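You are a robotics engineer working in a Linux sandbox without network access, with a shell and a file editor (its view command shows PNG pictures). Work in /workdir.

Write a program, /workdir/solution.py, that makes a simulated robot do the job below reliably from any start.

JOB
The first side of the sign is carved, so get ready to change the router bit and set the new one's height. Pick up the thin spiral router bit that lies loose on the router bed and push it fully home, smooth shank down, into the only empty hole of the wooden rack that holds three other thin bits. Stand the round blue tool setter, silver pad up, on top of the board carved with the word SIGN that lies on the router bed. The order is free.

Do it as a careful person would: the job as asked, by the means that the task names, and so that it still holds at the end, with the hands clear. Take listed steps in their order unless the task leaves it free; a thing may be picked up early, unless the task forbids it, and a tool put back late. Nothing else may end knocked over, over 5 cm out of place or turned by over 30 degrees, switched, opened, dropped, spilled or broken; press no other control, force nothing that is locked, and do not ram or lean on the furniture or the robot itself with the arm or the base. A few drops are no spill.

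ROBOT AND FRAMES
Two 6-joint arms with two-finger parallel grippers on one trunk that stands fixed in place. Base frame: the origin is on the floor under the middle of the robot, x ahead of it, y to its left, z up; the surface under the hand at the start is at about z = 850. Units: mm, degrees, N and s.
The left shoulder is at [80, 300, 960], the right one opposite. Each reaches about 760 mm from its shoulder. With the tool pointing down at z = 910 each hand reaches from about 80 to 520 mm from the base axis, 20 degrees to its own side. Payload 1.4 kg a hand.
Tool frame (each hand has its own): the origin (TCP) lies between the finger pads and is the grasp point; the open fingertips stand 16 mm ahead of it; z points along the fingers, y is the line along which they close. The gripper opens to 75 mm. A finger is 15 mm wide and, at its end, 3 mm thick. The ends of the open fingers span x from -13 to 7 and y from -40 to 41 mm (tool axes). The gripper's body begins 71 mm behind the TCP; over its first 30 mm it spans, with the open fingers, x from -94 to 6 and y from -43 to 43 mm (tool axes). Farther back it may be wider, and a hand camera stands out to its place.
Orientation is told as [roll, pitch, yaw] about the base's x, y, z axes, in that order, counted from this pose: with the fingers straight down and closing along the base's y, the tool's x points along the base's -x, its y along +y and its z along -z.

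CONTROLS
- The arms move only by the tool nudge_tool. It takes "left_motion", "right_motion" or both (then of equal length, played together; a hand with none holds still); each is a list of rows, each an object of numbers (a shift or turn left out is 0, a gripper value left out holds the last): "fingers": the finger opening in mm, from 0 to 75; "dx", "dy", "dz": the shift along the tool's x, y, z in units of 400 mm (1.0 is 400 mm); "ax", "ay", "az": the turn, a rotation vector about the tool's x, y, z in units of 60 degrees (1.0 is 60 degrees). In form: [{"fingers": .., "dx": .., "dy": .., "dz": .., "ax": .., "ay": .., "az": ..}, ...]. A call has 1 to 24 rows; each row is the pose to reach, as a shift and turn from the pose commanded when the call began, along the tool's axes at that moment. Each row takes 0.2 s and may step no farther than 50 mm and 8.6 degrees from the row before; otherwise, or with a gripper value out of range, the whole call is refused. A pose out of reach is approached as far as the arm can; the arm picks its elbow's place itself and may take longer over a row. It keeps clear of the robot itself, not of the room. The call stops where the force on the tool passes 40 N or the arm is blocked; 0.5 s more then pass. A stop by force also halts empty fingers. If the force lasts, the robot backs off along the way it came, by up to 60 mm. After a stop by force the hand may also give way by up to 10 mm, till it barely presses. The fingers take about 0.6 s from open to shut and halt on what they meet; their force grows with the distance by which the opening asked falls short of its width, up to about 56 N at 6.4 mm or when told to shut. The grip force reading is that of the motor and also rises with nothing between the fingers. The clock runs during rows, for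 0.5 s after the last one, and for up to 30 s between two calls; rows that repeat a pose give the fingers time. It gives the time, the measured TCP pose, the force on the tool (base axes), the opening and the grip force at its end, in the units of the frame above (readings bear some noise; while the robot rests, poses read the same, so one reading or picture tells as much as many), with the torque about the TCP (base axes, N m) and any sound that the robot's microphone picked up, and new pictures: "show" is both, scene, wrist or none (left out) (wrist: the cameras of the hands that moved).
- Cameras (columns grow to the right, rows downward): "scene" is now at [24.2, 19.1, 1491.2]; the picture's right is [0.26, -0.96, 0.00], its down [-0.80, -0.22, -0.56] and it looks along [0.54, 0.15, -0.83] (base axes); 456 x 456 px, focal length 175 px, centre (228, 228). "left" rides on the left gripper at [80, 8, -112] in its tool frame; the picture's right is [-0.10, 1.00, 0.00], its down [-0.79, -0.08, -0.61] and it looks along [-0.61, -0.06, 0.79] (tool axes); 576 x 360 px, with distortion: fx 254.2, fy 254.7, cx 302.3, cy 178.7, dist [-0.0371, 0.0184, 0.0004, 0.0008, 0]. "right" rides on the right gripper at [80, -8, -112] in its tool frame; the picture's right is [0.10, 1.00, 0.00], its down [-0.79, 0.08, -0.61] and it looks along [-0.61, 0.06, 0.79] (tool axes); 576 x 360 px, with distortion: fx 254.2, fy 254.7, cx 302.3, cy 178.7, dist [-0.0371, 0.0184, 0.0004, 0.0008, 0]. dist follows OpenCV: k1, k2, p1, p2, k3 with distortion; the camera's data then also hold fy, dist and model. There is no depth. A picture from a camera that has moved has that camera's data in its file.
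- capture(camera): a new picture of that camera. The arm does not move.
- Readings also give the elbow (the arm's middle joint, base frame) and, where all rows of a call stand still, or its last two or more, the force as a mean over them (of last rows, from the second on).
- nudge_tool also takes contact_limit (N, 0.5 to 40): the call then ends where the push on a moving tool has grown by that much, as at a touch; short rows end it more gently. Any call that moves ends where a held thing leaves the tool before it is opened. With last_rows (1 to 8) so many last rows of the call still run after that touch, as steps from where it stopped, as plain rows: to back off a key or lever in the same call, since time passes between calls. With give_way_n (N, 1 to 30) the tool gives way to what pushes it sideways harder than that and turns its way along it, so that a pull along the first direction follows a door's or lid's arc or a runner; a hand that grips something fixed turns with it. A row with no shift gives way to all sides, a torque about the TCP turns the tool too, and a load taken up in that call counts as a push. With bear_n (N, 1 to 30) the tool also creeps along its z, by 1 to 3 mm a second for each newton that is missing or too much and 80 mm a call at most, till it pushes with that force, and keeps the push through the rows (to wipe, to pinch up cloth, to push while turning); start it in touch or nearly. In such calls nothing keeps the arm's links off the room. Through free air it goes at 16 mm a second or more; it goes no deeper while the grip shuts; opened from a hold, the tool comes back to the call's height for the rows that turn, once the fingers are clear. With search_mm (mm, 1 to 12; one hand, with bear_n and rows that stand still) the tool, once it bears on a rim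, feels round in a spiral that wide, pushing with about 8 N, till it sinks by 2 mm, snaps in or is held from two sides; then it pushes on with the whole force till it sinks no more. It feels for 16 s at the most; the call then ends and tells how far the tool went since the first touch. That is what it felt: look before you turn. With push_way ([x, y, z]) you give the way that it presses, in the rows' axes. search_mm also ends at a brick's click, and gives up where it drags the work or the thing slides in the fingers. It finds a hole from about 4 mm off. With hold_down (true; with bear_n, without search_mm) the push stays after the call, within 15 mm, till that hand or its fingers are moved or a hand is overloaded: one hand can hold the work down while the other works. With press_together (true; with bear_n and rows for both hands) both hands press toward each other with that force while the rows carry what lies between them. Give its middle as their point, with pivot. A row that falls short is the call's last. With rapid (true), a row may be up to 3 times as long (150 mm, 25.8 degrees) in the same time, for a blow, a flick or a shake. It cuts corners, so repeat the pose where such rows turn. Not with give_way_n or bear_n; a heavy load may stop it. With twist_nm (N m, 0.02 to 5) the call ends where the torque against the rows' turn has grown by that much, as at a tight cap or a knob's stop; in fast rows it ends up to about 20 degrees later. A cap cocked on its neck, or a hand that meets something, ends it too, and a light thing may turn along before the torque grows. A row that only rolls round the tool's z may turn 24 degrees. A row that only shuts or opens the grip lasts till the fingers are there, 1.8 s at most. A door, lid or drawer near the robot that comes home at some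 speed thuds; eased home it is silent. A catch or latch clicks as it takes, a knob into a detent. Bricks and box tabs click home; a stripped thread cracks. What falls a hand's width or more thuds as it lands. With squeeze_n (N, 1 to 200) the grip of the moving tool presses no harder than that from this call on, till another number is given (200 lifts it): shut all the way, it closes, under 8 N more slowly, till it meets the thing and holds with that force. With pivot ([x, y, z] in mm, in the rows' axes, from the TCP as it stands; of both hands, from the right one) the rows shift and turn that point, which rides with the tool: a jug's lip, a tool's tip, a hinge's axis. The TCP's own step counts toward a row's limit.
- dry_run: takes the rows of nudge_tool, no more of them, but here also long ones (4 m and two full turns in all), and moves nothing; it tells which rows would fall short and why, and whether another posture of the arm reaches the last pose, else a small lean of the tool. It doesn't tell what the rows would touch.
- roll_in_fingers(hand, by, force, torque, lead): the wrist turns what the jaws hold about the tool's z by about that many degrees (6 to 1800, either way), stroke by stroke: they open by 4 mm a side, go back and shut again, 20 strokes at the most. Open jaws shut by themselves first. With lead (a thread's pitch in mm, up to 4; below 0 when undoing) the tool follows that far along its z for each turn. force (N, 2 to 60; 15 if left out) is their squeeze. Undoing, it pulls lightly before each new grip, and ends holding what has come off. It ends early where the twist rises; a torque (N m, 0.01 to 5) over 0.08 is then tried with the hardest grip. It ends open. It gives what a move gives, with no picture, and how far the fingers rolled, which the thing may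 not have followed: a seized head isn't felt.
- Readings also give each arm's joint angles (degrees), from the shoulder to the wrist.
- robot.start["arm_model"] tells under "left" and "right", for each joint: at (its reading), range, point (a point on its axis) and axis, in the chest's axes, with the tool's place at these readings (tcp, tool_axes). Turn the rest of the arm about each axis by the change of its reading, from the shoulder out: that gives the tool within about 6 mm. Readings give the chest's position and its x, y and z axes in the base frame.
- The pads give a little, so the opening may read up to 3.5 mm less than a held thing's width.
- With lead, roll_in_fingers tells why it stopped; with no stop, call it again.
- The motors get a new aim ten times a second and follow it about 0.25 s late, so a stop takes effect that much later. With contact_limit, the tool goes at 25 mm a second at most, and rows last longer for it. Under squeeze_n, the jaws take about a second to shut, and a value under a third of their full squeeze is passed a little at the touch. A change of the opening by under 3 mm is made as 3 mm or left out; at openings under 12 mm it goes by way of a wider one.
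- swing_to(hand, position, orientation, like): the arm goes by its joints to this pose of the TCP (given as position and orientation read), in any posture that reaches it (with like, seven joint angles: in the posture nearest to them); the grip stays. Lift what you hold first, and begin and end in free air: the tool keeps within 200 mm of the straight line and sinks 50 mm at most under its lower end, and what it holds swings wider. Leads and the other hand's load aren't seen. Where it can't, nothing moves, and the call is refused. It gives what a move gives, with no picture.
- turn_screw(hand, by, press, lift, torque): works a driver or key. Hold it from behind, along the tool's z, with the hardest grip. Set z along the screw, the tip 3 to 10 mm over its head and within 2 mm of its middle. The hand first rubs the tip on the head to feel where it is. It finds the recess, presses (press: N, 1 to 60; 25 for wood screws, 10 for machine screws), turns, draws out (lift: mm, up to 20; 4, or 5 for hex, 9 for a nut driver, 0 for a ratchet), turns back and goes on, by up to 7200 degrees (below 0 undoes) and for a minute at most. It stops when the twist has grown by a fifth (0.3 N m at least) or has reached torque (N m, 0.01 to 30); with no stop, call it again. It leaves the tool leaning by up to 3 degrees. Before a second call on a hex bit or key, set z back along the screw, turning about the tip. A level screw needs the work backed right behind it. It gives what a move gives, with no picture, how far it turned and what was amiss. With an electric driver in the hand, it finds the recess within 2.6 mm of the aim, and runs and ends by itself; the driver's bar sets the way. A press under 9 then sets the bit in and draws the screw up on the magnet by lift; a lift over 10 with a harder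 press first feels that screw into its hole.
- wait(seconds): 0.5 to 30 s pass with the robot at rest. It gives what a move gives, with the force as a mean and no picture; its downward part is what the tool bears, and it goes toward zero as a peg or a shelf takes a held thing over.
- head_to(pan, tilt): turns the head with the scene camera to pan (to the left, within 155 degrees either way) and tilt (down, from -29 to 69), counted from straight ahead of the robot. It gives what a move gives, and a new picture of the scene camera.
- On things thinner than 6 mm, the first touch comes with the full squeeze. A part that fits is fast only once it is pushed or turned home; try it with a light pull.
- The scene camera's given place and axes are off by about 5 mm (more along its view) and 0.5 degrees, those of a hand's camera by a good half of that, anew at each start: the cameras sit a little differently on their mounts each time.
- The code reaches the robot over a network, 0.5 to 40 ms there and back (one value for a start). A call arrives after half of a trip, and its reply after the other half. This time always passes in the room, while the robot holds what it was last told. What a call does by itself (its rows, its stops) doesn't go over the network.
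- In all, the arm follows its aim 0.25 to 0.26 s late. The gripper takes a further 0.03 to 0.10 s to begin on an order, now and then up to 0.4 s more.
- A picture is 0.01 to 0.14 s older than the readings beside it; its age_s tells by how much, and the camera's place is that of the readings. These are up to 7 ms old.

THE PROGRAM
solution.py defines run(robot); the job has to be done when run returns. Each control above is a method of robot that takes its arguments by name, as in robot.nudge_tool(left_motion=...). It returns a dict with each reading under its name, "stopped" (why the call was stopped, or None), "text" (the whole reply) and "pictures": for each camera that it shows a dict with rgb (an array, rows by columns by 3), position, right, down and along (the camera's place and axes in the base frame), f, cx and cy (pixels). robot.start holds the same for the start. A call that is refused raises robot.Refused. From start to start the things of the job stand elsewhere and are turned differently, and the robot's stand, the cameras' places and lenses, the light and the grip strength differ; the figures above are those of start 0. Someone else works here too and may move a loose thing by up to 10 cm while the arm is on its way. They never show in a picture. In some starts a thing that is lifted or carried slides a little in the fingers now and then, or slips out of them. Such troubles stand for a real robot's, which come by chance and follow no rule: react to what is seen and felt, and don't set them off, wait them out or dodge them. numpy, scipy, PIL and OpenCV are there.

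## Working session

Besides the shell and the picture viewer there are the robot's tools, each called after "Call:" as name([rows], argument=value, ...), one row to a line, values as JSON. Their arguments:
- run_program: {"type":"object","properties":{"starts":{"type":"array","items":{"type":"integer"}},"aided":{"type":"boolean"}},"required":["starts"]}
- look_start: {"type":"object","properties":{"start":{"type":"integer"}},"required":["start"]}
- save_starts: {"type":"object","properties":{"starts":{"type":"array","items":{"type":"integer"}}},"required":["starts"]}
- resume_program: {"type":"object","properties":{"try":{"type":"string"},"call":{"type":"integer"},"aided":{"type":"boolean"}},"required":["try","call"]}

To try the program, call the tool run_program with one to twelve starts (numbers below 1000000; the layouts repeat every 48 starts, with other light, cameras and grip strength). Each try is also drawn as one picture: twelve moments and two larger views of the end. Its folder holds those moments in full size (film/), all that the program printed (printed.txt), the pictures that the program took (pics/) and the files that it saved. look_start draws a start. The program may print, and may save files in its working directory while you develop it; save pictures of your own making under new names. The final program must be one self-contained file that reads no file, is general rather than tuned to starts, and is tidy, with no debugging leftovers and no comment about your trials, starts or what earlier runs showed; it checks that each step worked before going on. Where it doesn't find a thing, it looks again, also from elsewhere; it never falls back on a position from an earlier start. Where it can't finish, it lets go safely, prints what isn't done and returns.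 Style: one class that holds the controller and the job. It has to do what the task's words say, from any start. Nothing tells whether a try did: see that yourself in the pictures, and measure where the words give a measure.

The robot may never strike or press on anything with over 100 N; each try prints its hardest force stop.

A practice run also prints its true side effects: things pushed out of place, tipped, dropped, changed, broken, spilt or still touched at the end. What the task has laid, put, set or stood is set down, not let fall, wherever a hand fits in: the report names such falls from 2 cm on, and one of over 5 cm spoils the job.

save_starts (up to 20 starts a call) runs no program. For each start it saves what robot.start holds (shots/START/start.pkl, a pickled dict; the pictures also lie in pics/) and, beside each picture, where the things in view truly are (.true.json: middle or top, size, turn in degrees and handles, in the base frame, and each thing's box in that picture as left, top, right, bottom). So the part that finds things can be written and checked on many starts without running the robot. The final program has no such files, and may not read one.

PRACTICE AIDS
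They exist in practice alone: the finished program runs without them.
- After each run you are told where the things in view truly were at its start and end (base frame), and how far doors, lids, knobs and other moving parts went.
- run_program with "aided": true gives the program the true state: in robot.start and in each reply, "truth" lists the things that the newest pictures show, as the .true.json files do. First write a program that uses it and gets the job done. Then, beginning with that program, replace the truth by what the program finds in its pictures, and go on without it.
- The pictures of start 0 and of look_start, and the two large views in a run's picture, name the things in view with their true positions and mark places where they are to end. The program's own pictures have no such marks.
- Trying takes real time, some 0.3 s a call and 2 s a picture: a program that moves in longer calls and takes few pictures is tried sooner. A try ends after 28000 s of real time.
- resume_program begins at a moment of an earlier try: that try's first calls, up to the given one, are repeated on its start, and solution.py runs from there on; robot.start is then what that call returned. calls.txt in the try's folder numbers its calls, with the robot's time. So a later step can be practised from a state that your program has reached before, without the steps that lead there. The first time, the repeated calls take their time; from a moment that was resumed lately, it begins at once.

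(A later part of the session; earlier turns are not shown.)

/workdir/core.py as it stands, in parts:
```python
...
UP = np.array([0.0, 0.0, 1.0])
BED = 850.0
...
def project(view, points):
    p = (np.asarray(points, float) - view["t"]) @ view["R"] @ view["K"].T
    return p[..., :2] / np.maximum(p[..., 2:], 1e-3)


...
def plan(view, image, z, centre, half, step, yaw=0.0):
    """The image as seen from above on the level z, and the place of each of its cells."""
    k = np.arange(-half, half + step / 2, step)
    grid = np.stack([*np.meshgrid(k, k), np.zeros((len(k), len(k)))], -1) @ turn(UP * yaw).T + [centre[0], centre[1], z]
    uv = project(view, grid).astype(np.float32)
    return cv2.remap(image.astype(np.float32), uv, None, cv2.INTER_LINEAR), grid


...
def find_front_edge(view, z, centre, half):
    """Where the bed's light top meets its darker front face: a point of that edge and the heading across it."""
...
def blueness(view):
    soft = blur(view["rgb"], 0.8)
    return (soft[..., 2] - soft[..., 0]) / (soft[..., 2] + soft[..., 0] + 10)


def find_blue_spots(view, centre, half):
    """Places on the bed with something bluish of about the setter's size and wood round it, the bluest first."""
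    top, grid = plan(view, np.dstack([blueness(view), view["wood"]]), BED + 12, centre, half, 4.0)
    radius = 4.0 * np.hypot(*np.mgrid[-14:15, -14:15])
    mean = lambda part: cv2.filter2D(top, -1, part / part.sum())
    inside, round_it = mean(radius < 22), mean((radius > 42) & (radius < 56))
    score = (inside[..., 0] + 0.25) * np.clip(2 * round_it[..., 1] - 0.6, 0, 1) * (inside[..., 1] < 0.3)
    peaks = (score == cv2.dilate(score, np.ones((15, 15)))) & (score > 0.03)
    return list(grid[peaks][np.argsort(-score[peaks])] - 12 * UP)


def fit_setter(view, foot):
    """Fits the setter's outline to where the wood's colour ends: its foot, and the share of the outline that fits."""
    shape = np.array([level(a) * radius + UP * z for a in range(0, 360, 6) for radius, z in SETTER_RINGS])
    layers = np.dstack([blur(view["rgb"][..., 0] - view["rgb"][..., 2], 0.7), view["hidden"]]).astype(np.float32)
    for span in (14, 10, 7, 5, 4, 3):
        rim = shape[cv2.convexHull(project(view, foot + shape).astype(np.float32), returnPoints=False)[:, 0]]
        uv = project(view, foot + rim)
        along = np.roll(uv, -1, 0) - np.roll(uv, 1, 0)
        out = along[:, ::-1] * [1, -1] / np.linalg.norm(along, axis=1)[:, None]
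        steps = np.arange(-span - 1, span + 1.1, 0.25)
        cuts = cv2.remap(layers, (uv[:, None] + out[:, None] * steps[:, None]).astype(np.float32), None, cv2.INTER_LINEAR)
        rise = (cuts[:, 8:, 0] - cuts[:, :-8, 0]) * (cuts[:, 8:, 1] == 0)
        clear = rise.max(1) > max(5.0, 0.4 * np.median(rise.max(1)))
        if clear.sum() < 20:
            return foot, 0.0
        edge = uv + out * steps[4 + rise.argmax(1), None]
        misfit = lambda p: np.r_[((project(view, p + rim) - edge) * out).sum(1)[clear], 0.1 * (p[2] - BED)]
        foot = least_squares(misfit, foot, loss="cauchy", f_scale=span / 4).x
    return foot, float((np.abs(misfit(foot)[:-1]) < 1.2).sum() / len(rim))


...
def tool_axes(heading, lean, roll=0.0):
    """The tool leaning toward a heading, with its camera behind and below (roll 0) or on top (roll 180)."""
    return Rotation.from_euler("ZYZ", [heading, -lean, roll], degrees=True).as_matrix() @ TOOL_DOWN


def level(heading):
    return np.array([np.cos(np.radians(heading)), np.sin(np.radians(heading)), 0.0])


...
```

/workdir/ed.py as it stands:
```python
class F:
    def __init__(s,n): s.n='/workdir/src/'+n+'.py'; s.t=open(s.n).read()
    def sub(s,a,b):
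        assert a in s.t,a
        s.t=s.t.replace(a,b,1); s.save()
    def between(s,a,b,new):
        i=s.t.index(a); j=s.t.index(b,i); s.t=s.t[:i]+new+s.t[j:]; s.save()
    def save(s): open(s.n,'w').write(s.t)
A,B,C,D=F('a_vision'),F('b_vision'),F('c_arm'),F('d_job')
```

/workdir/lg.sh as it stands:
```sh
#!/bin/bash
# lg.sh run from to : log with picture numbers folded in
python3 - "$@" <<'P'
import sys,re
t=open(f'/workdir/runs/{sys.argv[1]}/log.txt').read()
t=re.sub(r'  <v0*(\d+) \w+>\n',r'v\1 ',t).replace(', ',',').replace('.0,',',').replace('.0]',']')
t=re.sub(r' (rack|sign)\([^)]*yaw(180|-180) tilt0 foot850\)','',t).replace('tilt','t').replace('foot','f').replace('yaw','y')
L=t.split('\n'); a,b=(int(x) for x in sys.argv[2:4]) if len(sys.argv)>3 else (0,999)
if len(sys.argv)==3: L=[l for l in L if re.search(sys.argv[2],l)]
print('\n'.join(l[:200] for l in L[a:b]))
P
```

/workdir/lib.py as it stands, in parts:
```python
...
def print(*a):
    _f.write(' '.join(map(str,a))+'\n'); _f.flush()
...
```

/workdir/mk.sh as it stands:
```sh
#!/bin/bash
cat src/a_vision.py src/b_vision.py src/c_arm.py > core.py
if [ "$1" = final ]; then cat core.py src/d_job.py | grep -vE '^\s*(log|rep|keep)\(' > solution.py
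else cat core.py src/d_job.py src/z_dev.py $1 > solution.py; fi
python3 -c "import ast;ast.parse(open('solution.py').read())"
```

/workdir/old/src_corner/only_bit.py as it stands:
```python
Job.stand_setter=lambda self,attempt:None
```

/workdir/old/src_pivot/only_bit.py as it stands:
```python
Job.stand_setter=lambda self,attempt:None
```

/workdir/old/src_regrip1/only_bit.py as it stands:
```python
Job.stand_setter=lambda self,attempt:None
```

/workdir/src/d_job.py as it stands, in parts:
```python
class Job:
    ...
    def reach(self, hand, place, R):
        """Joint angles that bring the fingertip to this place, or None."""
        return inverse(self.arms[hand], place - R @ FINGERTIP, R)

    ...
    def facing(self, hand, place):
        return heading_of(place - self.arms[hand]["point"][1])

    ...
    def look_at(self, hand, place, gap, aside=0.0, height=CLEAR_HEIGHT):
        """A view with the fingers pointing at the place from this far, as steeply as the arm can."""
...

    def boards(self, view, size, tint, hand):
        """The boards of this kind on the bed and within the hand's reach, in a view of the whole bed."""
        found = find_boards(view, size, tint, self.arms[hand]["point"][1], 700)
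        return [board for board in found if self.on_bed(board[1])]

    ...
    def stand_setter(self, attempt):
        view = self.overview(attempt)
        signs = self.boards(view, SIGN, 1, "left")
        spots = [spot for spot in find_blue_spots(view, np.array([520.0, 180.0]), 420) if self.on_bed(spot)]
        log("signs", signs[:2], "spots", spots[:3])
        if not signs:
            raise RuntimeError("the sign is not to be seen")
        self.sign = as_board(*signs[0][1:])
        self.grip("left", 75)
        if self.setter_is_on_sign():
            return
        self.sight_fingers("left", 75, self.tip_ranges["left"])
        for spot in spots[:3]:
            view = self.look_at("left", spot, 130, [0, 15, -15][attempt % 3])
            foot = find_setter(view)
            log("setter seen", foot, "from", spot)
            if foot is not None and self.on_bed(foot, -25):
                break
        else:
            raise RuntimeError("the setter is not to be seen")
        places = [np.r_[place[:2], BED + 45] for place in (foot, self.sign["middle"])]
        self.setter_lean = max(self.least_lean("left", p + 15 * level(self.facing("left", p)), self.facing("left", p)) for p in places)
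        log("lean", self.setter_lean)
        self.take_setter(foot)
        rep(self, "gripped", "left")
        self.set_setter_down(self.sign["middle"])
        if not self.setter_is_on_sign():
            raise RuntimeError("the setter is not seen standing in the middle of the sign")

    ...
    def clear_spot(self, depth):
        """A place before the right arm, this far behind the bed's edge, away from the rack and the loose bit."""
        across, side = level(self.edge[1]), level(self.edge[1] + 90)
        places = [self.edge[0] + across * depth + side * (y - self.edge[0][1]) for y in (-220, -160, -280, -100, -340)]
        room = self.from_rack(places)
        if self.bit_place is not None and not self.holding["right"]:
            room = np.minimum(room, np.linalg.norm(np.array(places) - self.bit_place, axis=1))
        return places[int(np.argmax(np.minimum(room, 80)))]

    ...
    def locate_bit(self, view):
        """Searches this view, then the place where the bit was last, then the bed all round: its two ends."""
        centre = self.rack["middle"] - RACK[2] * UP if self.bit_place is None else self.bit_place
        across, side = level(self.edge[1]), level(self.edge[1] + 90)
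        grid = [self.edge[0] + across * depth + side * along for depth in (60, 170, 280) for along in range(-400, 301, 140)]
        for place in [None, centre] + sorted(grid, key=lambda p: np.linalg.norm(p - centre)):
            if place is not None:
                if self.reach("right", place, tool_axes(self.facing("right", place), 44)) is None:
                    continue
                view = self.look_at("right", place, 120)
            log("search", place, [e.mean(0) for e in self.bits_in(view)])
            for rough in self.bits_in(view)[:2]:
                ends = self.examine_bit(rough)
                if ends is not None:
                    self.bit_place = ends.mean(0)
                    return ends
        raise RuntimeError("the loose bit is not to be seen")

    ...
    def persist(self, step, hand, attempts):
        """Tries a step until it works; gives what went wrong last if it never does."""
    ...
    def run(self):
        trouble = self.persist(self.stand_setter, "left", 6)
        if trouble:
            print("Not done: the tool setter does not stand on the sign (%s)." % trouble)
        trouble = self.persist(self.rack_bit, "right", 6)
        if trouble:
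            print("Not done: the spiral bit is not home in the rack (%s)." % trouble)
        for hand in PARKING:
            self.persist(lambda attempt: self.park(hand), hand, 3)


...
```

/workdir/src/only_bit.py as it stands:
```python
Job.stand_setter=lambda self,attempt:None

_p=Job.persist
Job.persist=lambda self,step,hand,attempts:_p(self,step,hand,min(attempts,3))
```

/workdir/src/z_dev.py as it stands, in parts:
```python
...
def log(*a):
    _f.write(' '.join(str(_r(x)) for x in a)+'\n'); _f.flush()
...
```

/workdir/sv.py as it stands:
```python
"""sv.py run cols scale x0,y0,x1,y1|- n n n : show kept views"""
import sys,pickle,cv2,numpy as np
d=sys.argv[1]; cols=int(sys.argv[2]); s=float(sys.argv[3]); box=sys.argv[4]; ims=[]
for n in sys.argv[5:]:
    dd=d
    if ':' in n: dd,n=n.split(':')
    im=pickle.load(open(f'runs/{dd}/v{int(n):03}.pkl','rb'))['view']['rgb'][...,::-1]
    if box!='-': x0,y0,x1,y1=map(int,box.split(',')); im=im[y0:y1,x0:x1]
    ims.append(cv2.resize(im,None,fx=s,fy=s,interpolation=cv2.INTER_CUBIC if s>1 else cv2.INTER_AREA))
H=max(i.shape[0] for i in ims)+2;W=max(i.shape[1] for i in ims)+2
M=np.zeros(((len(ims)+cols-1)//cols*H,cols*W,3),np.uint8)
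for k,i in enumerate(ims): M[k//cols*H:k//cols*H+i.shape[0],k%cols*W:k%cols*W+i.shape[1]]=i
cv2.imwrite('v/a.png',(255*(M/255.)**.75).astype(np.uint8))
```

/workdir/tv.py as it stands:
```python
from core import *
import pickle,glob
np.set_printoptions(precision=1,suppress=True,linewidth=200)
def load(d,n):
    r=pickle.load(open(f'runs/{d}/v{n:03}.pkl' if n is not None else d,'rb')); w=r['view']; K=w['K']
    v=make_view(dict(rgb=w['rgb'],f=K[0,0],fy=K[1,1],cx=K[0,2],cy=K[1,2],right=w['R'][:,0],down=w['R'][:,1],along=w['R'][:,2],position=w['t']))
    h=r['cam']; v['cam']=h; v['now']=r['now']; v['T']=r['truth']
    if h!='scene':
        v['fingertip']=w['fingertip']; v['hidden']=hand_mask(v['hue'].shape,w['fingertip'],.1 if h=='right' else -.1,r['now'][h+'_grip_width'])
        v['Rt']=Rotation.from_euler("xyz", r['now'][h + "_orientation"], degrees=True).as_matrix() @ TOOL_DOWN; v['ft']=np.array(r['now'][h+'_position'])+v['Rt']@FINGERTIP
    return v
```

```bash
cd /workdir && ./lg.sh 040_start41 0 70 | grep -v "^range\|checked\|off the middle\|sign seen" | sed 's/ sign(.*//' | cut -c1-170 | head -34; for s in 37 39 40 33; do echo == $s; ./lg.sh 040_start$s 0 40 | grep -v "^range" | grep -B3 -A1 -m1 TROUBLE | sed 's/ sign(.*//' | cut -c1-150; done
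```

```text
v1 signs [[0.037,[468.2,472.4,862],110],[0.013,[513.9,841.4,862],120]] spots [[704,224,850]]
v3 range 0.988 145.882
v4 setter seen None from [704,224,850]
TROUBLE the setter is not to be seen
 [27s] trouble ft [628.6,232.4,958.4] [0.1,-36.7,-7.1] w 75.0  setter(596,159,858 y80 t0 f850)
v5 signs [[0.04,[468.2,472.4,862],110],[0.01,[470.7,224.8,862],5]] spots [[704,224,850]]
v7 setter seen None from [704,224,850]
TROUBLE the setter is not to be seen
 [46s] trouble ft [630.5,213.7,946.5] [0,-35.8,8.5] w 75.0  setter(596,159,858 y80 t0 f850)
v8 signs [[0.043,[468.2,472.4,862],110],[0.009,[457.7,198.7,862],90]] spots [[584,160,850],[704,224,850]]
v10 setter seen [588.9,151.8,840.6] from [584,160,850]
lean 26
v11 over setter [605,74.3,839.8] from [588.9,151.8,840.6]
TROUBLE a place is out of the left hand's reach
 [66s] trouble ft [584.3,152.7,876.7] [-0.1,-25.8,-16] w 75.0  setter(607,79,858 y79 t0 f850)
v12 signs [[0.04,[468.2,472.4,862],110],[0.009,[399.4,-245.9,862],130]] spots [[704,224,850]]
v14 setter seen None from [704,224,850]
TROUBLE the setter is not to be seen
 [86s] trouble ft [627.9,233.5,953.9] [-0.2,-35.8,-6.8] w 75.0  setter(607,79,858 y79 t0 f850)
v15 signs [[0.037,[468.2,472.4,862],110],[0.01,[477.1,857.4,862],85]] spots [[704,224,850],[592,80,850]]
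v17 setter seen None from [704,224,850]
v18 setter seen [606.5,77.7,836.5] from [592,80,850]
lean 34
v19 over setter [610.5,78.9,841.1] from [606.5,77.7,836.5]
   press 3.0 [1.2,6,2.8,1.7,4.3,-0.7,6.1,2.9,0.2,2.8,0.2,0.2,-0,0.1]
v20 at setter [610.7,78.2,841.6] touch [607.8,79.9,845.3]
 [122s] touch ft [607.8,79.9,845.3] [-0.2,-34.4,-23] w 75.0  setter(607,79,858 y79 t0 f850)
 [124s] gripped ft [611.4,81.5,845.1] [0.2,-35.1,-22.9] w 52.5  setter(608,80,858 y79 t0 f850)
   press 3.0 [5,1.3,2.3,0.7,2,0.7,2.7,1.1,2.1,2.7,2.7,3.2,0.6,0.1,0.4,0]
aim [473.8,457.5,858.3]
 [144s] set down ft [479.6,460.2,863.2] [-0.5,-37.7,22.2] w 52.2  setter(478,461,871 y122 t2 f862)
v22 rack places [[521,-264.9,870],[695.2,-74.6,870],[764.6,-240.9,870]]
v23 rack [[528.2,-266.1,866.9],[0.48,0.57,0.64,-0.03],[0.81,0.77,0.81,0.67],-0.039]
v24 search None [[526.5,-127.2,851.6]]
== 37
v5 setter seen [411.4,22.6,843.5] from [404,20,850]
lean 8
v6 over setter None from [411.4,22.6,843.5]
TROUBLE the fingers didn't get round the setter
 [31s] trouble ft [404.4,28.2,877] [0,-7.2,-40.1] w 75.0  setter(437,-73,858 y91 t0 f850)
== 39
v4 setter seen [344.9,130,842.3] from [336,140,850]
lean 0
v5 over setter None from [344.9,130,842.3]
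TROUBLE the fingers didn't get round the setter
 [28s] trouble ft [339.8,134,880] [0,0.2,-32.6] w 74.9  setter(322,49,858 y-65 t0 f850)
== 40
v3 setter seen [491.3,125.7,846.8] from [496,128,850]
lean 8
v4 over setter None from [491.3,125.7,846.8]
TROUBLE the fingers didn't get round the setter
 [24s] trouble ft [485.5,128.6,882.4] [0.2,-7.8,-23.2] w 75.0  setter(522,51,858 y-148 t0 f850)
== 33
v5 at setter [350.3,100.6,848.2] touch [345.6,104.4,850.2]
 [35s] touch ft [345.6,104.4,850.2] [-0.3,-2.1,-36.3] w 74.9  setter(346,100,858 y113 t0 f850)
 [37s] gripped ft [345.8,104.7,849.8] [-0.3,-2.1,-36.3] w 52.8  setter(346,101,858 y113 t0 f850)
TROUBLE the left arm stopped: stopped in row 1 (left hand): the held thing left the tool; the commanded pose is now the measured one
 [39s] trouble ft [358.6,116.6,883.4] [-0.2,-1.2,-33.6] w 0.0  setter(344,102,858 y116 t0 f850)
```

```bash
cd /workdir && cat > t42.py <<'E'
from tv import *
def spots(view, centre, half):
    top, grid = plan(view, np.dstack([blueness(view), view["wood"]]), BED + 12, centre, half, 4.0)
    radius = 4.0 * np.hypot(*np.mgrid[-14:15, -14:15])
    mean = lambda part: cv2.filter2D(top, -1, part / part.sum())
    return mean(radius < 22), mean((radius > 42) & (radius < 56)),grid
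for n,tp in ((1,(596,159)),(5,(596,159)),(8,(596,159)),(12,(607,79)),(15,(607,79))):
    v=load('040_start41',n); i,r,g=spots(v,np.array([520.,180]),420)
    m=np.linalg.norm(g[...,:2]-tp,axis=-1)<25
    k=np.argmax(np.where(m,i[...,0],-9)); k=np.unravel_index(k,m.shape); print(n,g[k],np.round(i[k],2).tolist(),np.round(r[k],2).tolist(),project(v,[*tp,860]))
np.set_printoptions(precision=2)
E
python3 t42.py; python3 sv.py 040_start41 2 4 170,110,330,220 1 12
```

```text
1 [584. 160. 862.] [-0.14000000059604645, 0.3100000023841858] [-0.4000000059604645, 1.0] [218.6 214. ]
5 [580. 160. 862.] [-0.15000000596046448, 0.3499999940395355] [-0.4000000059604645, 1.0] [267.4 217.9]
8 [584. 160. 862.] [-0.10999999940395355, 0.25999999046325684] [-0.4000000059604645, 1.0] [156.2 227.4]
12 [596.  80. 862.] [-0.15000000596046448, 0.3499999940395355] [-0.4000000059604645, 1.0] [235.5 214.5]
15 [592.  80. 862.] [-0.14000000059604645, 0.28999999165534973] [-0.4000000059604645, 1.0] [284.9 223. ]
```

View /workdir/v/a.png

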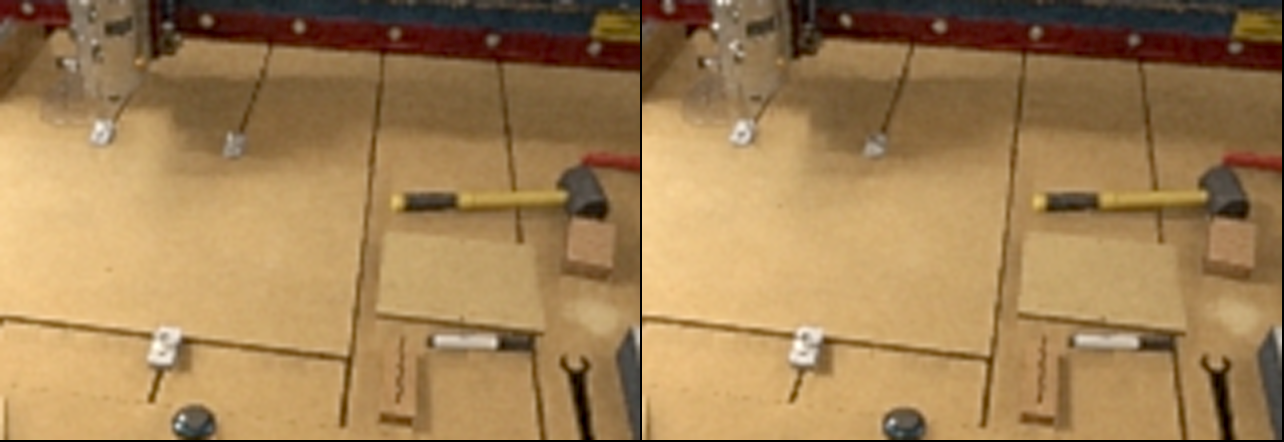

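```bash
cd /workdir && cat > /tmp/e.py <<'E'
from ed import *
B.between('def find_blue_spots(','def fit_setter(','''def find_blue_spots(view, centre, half):
    """Places on the bed with something dark and bluish of about the setter's size and wood round it, the likeliest first."""
    top, grid = plan(view, np.dstack([blueness(view), view["wood"], view["rgb"][..., 0] + 1]), BED + 12, centre, half, 4.0)
    radius = 4.0 * np.hypot(*np.mgrid[-14:15, -14:15])
    mean = lambda part: cv2.filter2D(top, -1, part / part.sum())
    inside, round_it = mean(radius < 22), mean((radius > 42) & (radius < 56))
    dark = np.clip(1.2 - inside[..., 2] / np.maximum(round_it[..., 2], 1), 0.2, 1)
    score = (inside - round_it)[..., 0] * dark * np.clip(2 * round_it[..., 1] - 0.6, 0, 1) * (inside[..., 1] < 0.65)
    peaks = (score == cv2.dilate(score, np.ones((15, 15)))) & (score > 0.04)
    return list(grid[peaks][np.argsort(-score[peaks])] - 12 * UP)


''')
D.sub('''    def boards(self, view''','''    def sweep(self, hand, centre):
        """Places all over the bed that the hand can look at, the nearest to this centre first."""
        across, side = level(self.edge[1]), level(self.edge[1] + 90)
        grid = [self.edge[0] + across * depth + side * along for depth in (60, 170, 280) for along in range(-400, 741, 140)]
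        near = [place for place in grid if self.reach(hand, place, tool_axes(self.facing(hand, place), 44)) is not None]
        return sorted(near, key=lambda place: np.linalg.norm(place - centre))

    def boards(self, view''')
D.between('''        across, side = level(self.edge[1]), level(self.edge[1] + 90)
        grid = [self.edge[0] + across * depth + side * along for depth in (60, 170, 280) for along in range(-400, 301''','''            log("search"''','''        for place in [None, centre] + self.sweep("right", centre):
            if place is not None:
                view = self.look_at("right", place, 120)
''')
D.sub('''        for spot in spots[:3]:
''','''        for spot in spots[:3] + self.sweep("left", self.sign["middle"]):
''')
D.sub('self.persist(self.stand_setter, "left", 6)','self.persist(self.stand_setter, "left", 10)')
D.sub('self.persist(self.rack_bit, "right", 6)','self.persist(self.rack_bit, "right", 8)')
E
python3 /tmp/e.py; ./mk.sh; sed -n '/def locate_bit/,/raise/p' src/d_job.py; cat > t43.py <<'E'
from tv import *
import collections
res=collections.Counter()
for f in sorted(glob.glob('runs/0[2-4]*/log.txt')):
    d=f.split('/')[1]; t=open(f).read().split('\n')
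    for i,l in enumerate(t):
        if l.startswith('signs'):
            import re
            n=int(re.search(r'<v(\d+)',t[i-1]).group(1)); v=load(d,n)
            T=v['T'].get('tool setter')
            if T is None: continue
            s=find_blue_spots(v,np.array([520.,180]),420)
            k=[j for j,p in enumerate(s) if np.linalg.norm(p[:2]-T['centre'][:2])<40]
            res[(k[0] if k else None,len(s))]+=1
            if k!=[0]: print(d,n,T['centre'],s)
print(res)
E
python3 t43.py
```

```text
    def locate_bit(self, view):
        """Searches this view, then the place where the bit was last, then the bed all round: its two ends."""
        centre = self.rack["middle"] - RACK[2] * UP if self.bit_place is None else self.bit_place
        for place in [None, centre] + self.sweep("right", centre):
            if place is not None:
                view = self.look_at("right", place, 120)
            log("search", place, [e.mean(0) for e in self.bits_in(view)])
            for rough in self.bits_in(view)[:2]:
                ends = self.examine_bit(rough)
                if ends is not None:
                    self.bit_place = ends.mean(0)
                    return ends
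        raise RuntimeError("the loose bit is not to be seen")
020_start0 1 [623.0, 185.0, 858.0] [array([268., -84., 850.]), array([276.,   8., 850.]), array([620., 188., 850.]), array([324., -72., 850.]), array([324., -12., 850.]), array([288., 204., 850.]), array([720., 224., 850.])]
020_start0 7 [623.0, 185.0, 858.0] [array([264., -72., 850.]), array([268.,  20., 850.]), array([616., 188., 850.]), array([324., -60., 850.]), array([320.,  -4., 850.]), array([284., 220., 850.]), array([708., 212., 850.])]
020_start0 11 [623.0, 185.0, 858.0] [array([ 272., -100.,  850.]), array([276.,  -8., 850.]), array([624., 188., 850.]), array([328., -84., 850.]), array([324., -28., 850.]), array([292., 192., 850.]), array([728., 216., 850.]), array([332., 384., 850.])]
020_start0 17 [527.0, 484.0, 870.0] [array([272., -84., 850.]), array([276.,   8., 850.]), array([328., -68., 850.]), array([536., 492., 850.]), array([324., -12., 850.]), array([288., 208., 850.]), array([708., 212., 850.])]
020_start0 20 [527.0, 484.0, 870.0] [array([264., -72., 850.]), array([268.,  20., 850.]), array([324., -60., 850.]), array([532., 488., 850.]), array([320.,  -4., 850.]), array([284., 220., 850.]), array([720., 212., 850.])]
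020_start22 1 [297.0, 151.0, 858.0] [array([220., -48., 850.]), array([ 224., -132.,  850.]), array([292., 148., 850.]), array([224., 152., 850.]), array([836., 600., 850.]), array([240., 340., 850.]), array([612., 108., 850.])]
020_start22 4 [316.0, 59.0, 858.0] [array([220., -40., 850.]), array([ 220., -120.,  850.]), array([308.,  56., 850.]), array([228., 168., 850.]), array([832., 600., 850.]), array([236., 348., 850.]), array([608., 108., 850.])]
020_start22 9 [316.0, 59.0, 858.0] [array([224., -64., 850.]), array([ 224., -148.,  850.]), array([312.,  56., 850.]), array([548., 600., 850.]), array([232., 140., 850.]), array([844., 600., 850.]), array([616., 112., 850.]), array([240., 320., 850.])]
020_start3 1 [409.0, 127.0, 858.0] [array([228., -16., 850.]), array([ 228., -100.,  850.]), array([408., 136., 850.]), array([236., 188., 850.]), array([624., 176., 850.]), array([244., 372., 850.])]
020_start3 7 [349.0, 67.0, 858.0] [array([224.,  -4., 850.]), array([220., -84., 850.]), array([344.,  80., 850.]), array([228., 200., 850.]), array([620., 176., 850.]), array([236., 384., 850.])]
020_start3 13 [365.0, 145.0, 858.0] [array([228., -16., 850.]), array([ 228., -100.,  850.]), array([364., 156., 850.]), array([236., 188., 850.]), array([620., 176., 850.]), array([244., 372., 850.])]
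020_start3 18 [368.0, 141.0, 858.0] [array([224.,  -4., 850.]), array([224., -88., 850.]), array([364., 152., 850.]), array([228., 200., 850.]), array([620., 176., 850.]), array([236., 384., 850.])]
021_start0 1 [623.0, 185.0, 858.0] [array([268., -84., 850.]), array([272.,   8., 850.]), array([620., 188., 850.]), array([328., -68., 850.]), array([324., -12., 850.]), array([288., 204., 850.]), array([716., 212., 850.])]
021_start3 1 [409.0, 127.0, 858.0] [array([228., -20., 850.]), array([ 228., -100.,  850.]), array([408., 136., 850.]), array([236., 188., 850.]), array([620., 176., 850.]), array([244., 372., 850.])]
021_start3 4 [486.0, 139.0, 858.0] [array([224.,  -4., 850.]), array([224., -88., 850.]), array([480., 152., 850.]), array([228., 200., 850.]), array([616., 176., 850.]), array([240., 388., 850.])]
021_start3 16 [486.0, 139.0, 858.0] [array([232., -40., 850.]), array([ 228., -116.,  850.]), array([488., 144., 850.]), array([324., 600., 850.]), array([236., 168., 850.]), array([624., 172., 850.]), array([244., 348., 850.])]
021_start3 28 [486.0, 139.0, 858.0] [array([228., -16., 850.]), array([ 228., -100.,  850.]), array([484., 148., 850.]), array([236., 188., 850.]), array([620., 176., 850.]), array([244., 372., 850.])]
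021_start3 40 [486.0, 139.0, 858.0] [array([224.,  -4., 850.]), array([224., -88., 850.]), array([480., 152., 850.]), array([228., 200., 850.]), array([616., 176., 850.]), array([240., 388., 850.])]
021_start3 52 [486.0, 139.0, 858.0] [array([232., -36., 850.]), array([ 232., -120.,  850.]), array([488., 144., 850.]), array([328., 600., 850.]), array([240., 168., 850.]), array([624., 172., 850.]), array([244., 348., 850.])]
022_start0 1 [623.0, 185.0, 858.0] [array([268., -84., 850.]), array([272.,   8., 850.]), array([620., 188., 850.]), array([328., -68., 850.]), array([324., -12., 850.]), array([288., 204., 850.]), array([716., 212., 850.])]
022_start3 1 [409.0, 127.0, 858.0] [array([228., -16., 850.]), array([ 228., -100.,  850.]), array([408., 136., 850.]), array([236., 188., 850.]), array([620., 176., 850.]), array([244., 372., 850.])]
022_start3 4 [404.0, 54.0, 858.0] [array([224.,  -4., 850.]), array([220., -88., 850.]), array([400.,  68., 850.]), array([228., 200., 850.]), array([620., 176., 850.]), array([240., 388., 850.])]
023_start0 1 [623.0, 185.0, 858.0] [array([272., -84., 850.]), array([272.,   8., 850.]), array([620., 188., 850.]), array([328., -68., 850.]), array([324., -12., 850.]), array([288., 208., 850.]), array([708., 212., 850.])]
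023_start3 1 [409.0, 127.0, 858.0] [array([228., -16., 850.]), array([ 228., -100.,  850.]), array([408., 136., 850.]), array([236., 188., 850.]), array([604., 176., 850.]), array([244., 372., 850.])]
023_start3 7 [406.0, 126.0, 858.0] [array([224.,  -4., 850.]), array([220., -88., 850.]), array([400., 136., 850.]), array([228., 200., 850.]), array([620., 176., 850.]), array([240., 388., 850.]), array([ 700., -236.,  850.])]
029_start1 1 [554.0, 141.0, 858.0] [array([264., -48., 850.]), array([ 264., -132.,  850.]), array([552., 144., 850.]), array([268., 160., 850.]), array([672., 120., 850.]), array([284., 348., 850.])]
029_start1 6 [483.0, 302.0, 870.0] [array([260., -32., 850.]), array([ 260., -116.,  850.]), array([488., 308., 850.]), array([260., 172., 850.]), array([672., 120., 850.]), array([280., 364., 850.])]
029_start2 1 [465.0, 67.0, 858.0] [array([256., -20., 850.]), array([ 256., -108.,  850.]), array([456.,  68., 850.]), array([268., 184., 850.]), array([668., 164., 850.])]
029_start2 5 [553.0, 21.0, 858.0] [array([252.,  -8., 850.]), array([536.,  20., 850.]), array([252., -96., 850.]), array([252., 192., 850.]), array([660., 172., 850.]), array([276., 396., 850.])]
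029_start4 1 [487.0, 70.0, 858.0] [array([260., -24., 850.]), array([ 260., -112.,  850.]), array([480.,  64., 850.]), array([268., 180., 850.]), array([672., 160., 850.])]
029_start6 1 [528.0, 107.0, 858.0] [array([260., -16., 850.]), array([ 248., -108.,  850.]), array([524., 116., 850.]), array([268., 188., 850.]), array([648., 172., 850.]), array([284., 376., 850.])]
029_start9 1 [392.0, 103.0, 858.0] [array([264., -24., 850.]), array([ 264., -116.,  850.]), array([396., 100., 850.]), array([272., 180., 850.]), array([684., 164., 850.]), array([288., 368., 850.])]
029_start9 6 [495.0, 439.0, 870.0] [array([264., -12., 850.]), array([ 248., -108.,  850.]), array([504., 444., 850.]), array([264., 192., 850.]), array([688., 164., 850.])]
030_start10 1 [347.0, 77.0, 858.0] [array([260., -24., 850.]), array([ 260., -108.,  850.]), array([340.,  80., 850.]), array([264., 180., 850.]), array([644., 168., 850.])]
030_start10 6 [451.0, 240.0, 858.0] [array([256., -12., 850.]), array([ 244., -100.,  850.]), array([444., 244., 850.]), array([264., 192., 850.]), array([644., 168., 850.])]
030_start10 23 [451.0, 240.0, 858.0] [array([260., -40., 850.]), array([ 256., -124.,  850.]), array([444., 236., 850.]), array([264., 164., 850.]), array([644., 164., 850.])]
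030_start10 38 [451.0, 240.0, 858.0] [array([260., -24., 850.]), array([ 256., -108.,  850.]), array([444., 240., 850.]), array([268., 184., 850.]), array([648., 164., 850.])]
030_start11 1 [565.0, 108.0, 858.0] [array([272., -24., 850.]), array([ 268., -112.,  850.]), array([572., 108., 850.]), array([276., 180., 850.]), array([680., 172., 850.]), array([292., 368., 850.])]
030_start12 1 [511.0, 64.0, 858.0] [array([260., -28., 850.]), array([ 260., -116.,  850.]), array([504.,  60., 850.]), array([268., 176., 850.]), array([672., 160., 850.]), array([280., 364., 850.])]
030_start14 1 [525.0, 154.0, 858.0] [array([256.,   8., 850.]), array([252., -76., 850.]), array([512., 156., 850.]), array([268., 212., 850.]), array([640., 216., 850.]), array([280., 400., 850.]), array([ 732., -192.,  850.])]
030_start17 1 [443.0, 200.0, 858.0] [array([300., -16., 850.]), array([436., 200., 850.]), array([372., -92., 850.]), array([ 296., -108.,  850.]), array([312., 184., 850.]), array([752., 164., 850.])]
030_start43 1 [483.0, 40.0, 858.0] [array([ 288., -116.,  850.]), array([464.,  40., 850.]), array([288., -20., 850.]), array([360., -96., 850.]), array([300., 176., 850.]), array([744., 164., 850.])]
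030_start6 1 [528.0, 107.0, 858.0] [array([260., -16., 850.]), array([ 248., -108.,  850.]), array([524., 116., 850.]), array([268., 188., 850.]), array([648., 172., 850.]), array([284., 376., 850.])]
038_start19 1 [476.0, 45.0, 858.0] [array([256., -28., 850.]), array([ 256., -112.,  850.]), array([464.,  40., 850.]), array([260., 172., 850.]), array([660., 164., 850.]), array([280., 364., 850.])]
038_start23 1 [472.0, -2.0, 858.0] [array([264., -48., 850.]), array([ 260., -132.,  850.]), array([468.,   0., 850.]), array([268., 160., 850.]), array([672., 116., 850.]), array([284., 344., 850.]), array([904., 600., 850.])]
038_start23 6 [568.0, -7.0, 858.0] [array([256., -36., 850.]), array([ 240., -124.,  850.]), array([560.,  -4., 850.]), array([260., 172., 850.]), array([652., 116., 850.]), array([284., 364., 850.]), array([896., 600., 850.])]
038_start23 11 [568.0, -7.0, 858.0] [array([264., -68., 850.]), array([ 260., -152.,  850.]), array([568.,  -4., 850.]), array([288., 600., 850.]), array([272., 140., 850.]), array([672., 112., 850.]), array([904., 600., 850.]), array([288., 332., 850.])]
038_start24 1 [407.0, 91.0, 858.0] [array([260., -24., 850.]), array([ 256., -112.,  850.]), array([400.,  88., 850.]), array([264., 180., 850.]), array([668., 160., 850.]), array([280., 368., 850.])]
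038_start25 1 [507.0, 122.0, 858.0] [array([232.,   4., 850.]), array([232., -80., 850.]), array([508., 124., 850.]), array([236., 208., 850.]), array([604., 216., 850.]), array([ 708., -240.,  850.])]
038_start25 5 [507.0, 122.0, 858.0] [array([228.,  20., 850.]), array([228., -68., 850.]), array([508., 128., 850.]), array([236., 224., 850.]), array([ 708., -212.,  850.]), array([624., 220., 850.])]
038_start26 1 [573.0, 109.0, 858.0] [array([264., -12., 850.]), array([ 264., -100.,  850.]), array([568., 120., 850.]), array([272., 192., 850.]), array([672., 188., 850.]), array([284., 380., 850.])]
038_start26 11 [517.0, 158.0, 858.0] [array([268., -32., 850.]), array([520., 168., 850.]), array([ 264., -120.,  850.]), array([444., 600., 850.]), array([264., 172., 850.]), array([680., 176., 850.]), array([288., 364., 850.])]
038_start27 1 [501.0, 85.0, 858.0] [array([260., -20., 850.]), array([ 260., -108.,  850.]), array([496.,  92., 850.]), array([268., 188., 850.]), array([672., 172., 850.]), array([280., 372., 850.])]
039_start10 1 [347.0, 77.0, 858.0] [array([260., -24., 850.]), array([ 256., -108.,  850.]), array([344.,  80., 850.]), array([268., 184., 850.]), array([656., 164., 850.])]
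039_start25 1 [507.0, 122.0, 858.0] [array([232.,   4., 850.]), array([232., -80., 850.]), array([508., 124., 850.]), array([236., 208., 850.]), array([628., 220., 850.]), array([ 708., -208.,  850.])]
039_start27 1 [501.0, 85.0, 858.0] [array([260., -20., 850.]), array([ 260., -108.,  850.]), array([496.,  92., 850.]), array([268., 188., 850.]), array([672., 172., 850.]), array([280., 372., 850.])]
039_start28 1 [479.0, 29.0, 858.0] [array([268., -52., 850.]), array([ 268., -136.,  850.]), array([484.,  32., 850.]), array([272., 152., 850.]), array([292., 344., 850.]), array([676., 124., 850.]), array([904., 600., 850.])]
039_start30 1 [504.0, 187.0, 858.0] [array([260., -20., 850.]), array([ 260., -108.,  850.]), array([496., 184., 850.]), array([268., 184., 850.]), array([644., 164., 850.]), array([284., 368., 850.])]
039_start30 5 [576.0, 149.0, 858.0] [array([256.,  -8., 850.]), array([564., 152., 850.]), array([ 244., -100.,  850.]), array([256., 192., 850.]), array([664., 168., 850.])]
039_start30 12 [544.0, 288.0, 858.0] [array([260., -40., 850.]), array([536., 280., 850.]), array([ 260., -124.,  850.]), array([344., 600., 850.]), array([268., 164., 850.]), array([664., 160., 850.]), array([284., 352., 850.])]
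039_start31 1 [508.0, 84.0, 858.0] [array([ 272., -132.,  850.]), array([276., -40., 850.]), array([504.,  92., 850.]), array([ 328., -116.,  850.]), array([324., -60., 850.]), array([720., 132., 850.]), array([324., 356., 850.])]
040_start32 1 [484.0, 201.0, 858.0] [array([264.,   8., 850.]), array([264., -80., 850.]), array([480., 200., 850.]), array([268., 208., 850.]), array([284., 400., 850.]), array([680., 220., 850.])]
040_start33 1 [346.0, 100.0, 858.0] [array([264., -28., 850.]), array([ 264., -116.,  850.]), array([344.,  96., 850.]), array([272., 180., 850.]), array([672., 160., 850.]), array([284., 364., 850.])]
040_start33 6 [344.0, 102.0, 858.0] [array([260., -12., 850.]), array([344., 100., 850.]), array([ 260., -100.,  850.]), array([268., 192., 850.]), array([668., 160., 850.]), array([284., 380., 850.])]
040_start36 1 [519.0, 26.0, 858.0] [array([256., -24., 850.]), array([ 256., -112.,  850.]), array([512.,  24., 850.]), array([264., 180., 850.]), array([668., 160., 850.]), array([280., 368., 850.])]
040_start38 1 [509.0, 18.0, 858.0] [array([ 272., -116.,  850.]), array([276., -20., 850.]), array([504.,  16., 850.]), array([324., -96., 850.]), array([324., -40., 850.]), array([288., 176., 850.]), array([700., 160., 850.])]
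040_start38 12 [596.0, 64.0, 858.0] [array([276., -36., 850.]), array([ 272., -132.,  850.]), array([588.,  60., 850.]), array([ 324., -112.,  850.]), array([324., -60., 850.]), array([288., 160., 850.]), array([700., 160., 850.])]
040_start39 1 [342.0, 134.0, 858.0] [array([224., -48., 850.]), array([ 224., -128.,  850.]), array([336., 140., 850.]), array([232., 160., 850.]), array([616., 132., 850.]), array([236., 344., 850.])]
040_start39 6 [322.0, 49.0, 858.0] [array([220., -36., 850.]), array([ 220., -120.,  850.]), array([316.,  52., 850.]), array([224., 168., 850.]), array([596., 120., 850.]), array([232., 356., 850.])]
040_start41 1 [596.0, 159.0, 858.0] [array([268., -84., 850.]), array([272.,   4., 850.]), array([584., 160., 850.]), array([324., -68., 850.]), array([320., -16., 850.]), array([704., 212., 850.]), array([320., 396., 850.])]
040_start41 5 [596.0, 159.0, 858.0] [array([264., -76., 850.]), array([268.,  16., 850.]), array([580., 160., 850.]), array([324., -60., 850.]), array([320.,  -8., 850.]), array([708., 212., 850.])]
040_start41 8 [596.0, 159.0, 858.0] [array([ 268., -100.,  850.]), array([272.,  -8., 850.]), array([584., 160., 850.]), array([324., -84., 850.]), array([320., -32., 850.]), array([708., 212., 850.])]
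040_start41 12 [607.0, 79.0, 858.0] [array([272.,   4., 850.]), array([268., -88., 850.]), array([592.,  80., 850.]), array([320., -68., 850.]), array([320., -16., 850.]), array([704., 212., 850.])]
040_start41 15 [607.0, 79.0, 858.0] [array([264., -76., 850.]), array([268.,  16., 850.]), array([592.,  80., 850.]), array([324., -56., 850.]), array([320.,  -8., 850.]), array([708., 212., 850.])]
Counter({(2, 6): 36, (2, 7): 18, (2, 5): 8, (0, 7): 5, (1, 6): 4, (2, 8): 3, (0, 9): 3, (3, 7): 2, (0, 8): 2, (1, 7): 2, (0, 6): 1, (1, 5): 1})
```

```bash
cd /workdir && python3 - <<'E'
t=open('t43.py').read()
t=t.replace("s=find_blue_spots(v,np.array([520.,180]),420)","e=find_front_edge(v, BED, np.array([400.0, -100.0]), 220); s=[p for p in find_blue_spots(v,np.array([520.,180]),420) if (p-e[0])@level(e[1])>0]").replace("print(d,n,T['centre'],s)","print(d,n,T['centre'],np.array(s)[:,:2].tolist())")
open('t43.py','w').write(t)
E
python3 t43.py | tail -8
```

```text
Counter({(0, 2): 61, (0, 3): 21, (0, 4): 3})
```

```bash
cd /workdir && ./lg.sh 038_start19 'at bit|plain|laid|TROUBLE' | sed 's/\[-*[0-9.]*,-[0-9.]*,-*[0-9.]*\] w/w/' | cut -c1-150; for d in runs/03[5-9]* runs/040*; do grep -h "at bit" $d/log.txt | head -2 | grep -o "bit([^)]*)" | head -1 | tr '\n' ' ' | sed "s|^|${d#runs/} |; s/ tilt.*//"; echo -n "; "; done | sed 's/_start/_/g; s/bit(//g; s/,85[12] yaw/ /g'
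```

```text
v12  [105s] at bit ft [475.1,-178.4,864.5] w 38.0  bit(469,-180,852 y90 t90 f850)
v13  [123s] at bit ft [456,-174.3,864.7] w 38.0  bit(469,-180,852 y90 t90 f850)
v14  [139s] at bit ft [459.2,-172,864.7] w 38.0  bit(469,-180,852 y90 t90 f850)
035_12 469,-180 90; 035_15 469,-180 90; 035_16 469,-180 90; 035_18 519,-230 90; 035_19 469,-180 90; 035_22 419,-230 90; 035_34 619,-130 90; 035_5 569,-180 90; 036_18 562,-274 95; 036_19 467,-94 69; 036_20 522,-114 -92; 036_21 519,-130 90; 036_34 619,-130 90; 036_5 569,-180 90; 037_19 517,-251 -69; 037_21 519,-130 90; 037_34 619,-130 90; 037_5 569,-180 90; 038_19 469,-180 90; 038_23 469,-230 90; 038_24 469,-180 90; 038_25 419,-130 90; 038_26 469,-180 90; 038_27 469,-180 90; 039_10 469,-180 90; 039_25 419,-130 90; 039_27 469,-180 90; 039_28 469,-230 90; 039_30 469,-180 90; 039_31 519,-230 90; 040_32 469,-130 90; 040_33 469,-180 90; 040_36 469,-180 90; 040_37 519,-230 90; 040_38 519,-180 90; 040_39 419,-230 90; 040_40 519,-130 90; 040_41 519,-130 90; 
```

```bash
cd /workdir && ./mk.sh src/only_bit.py && cp -r src old/src_regrip2
```

```text
(no output)
```

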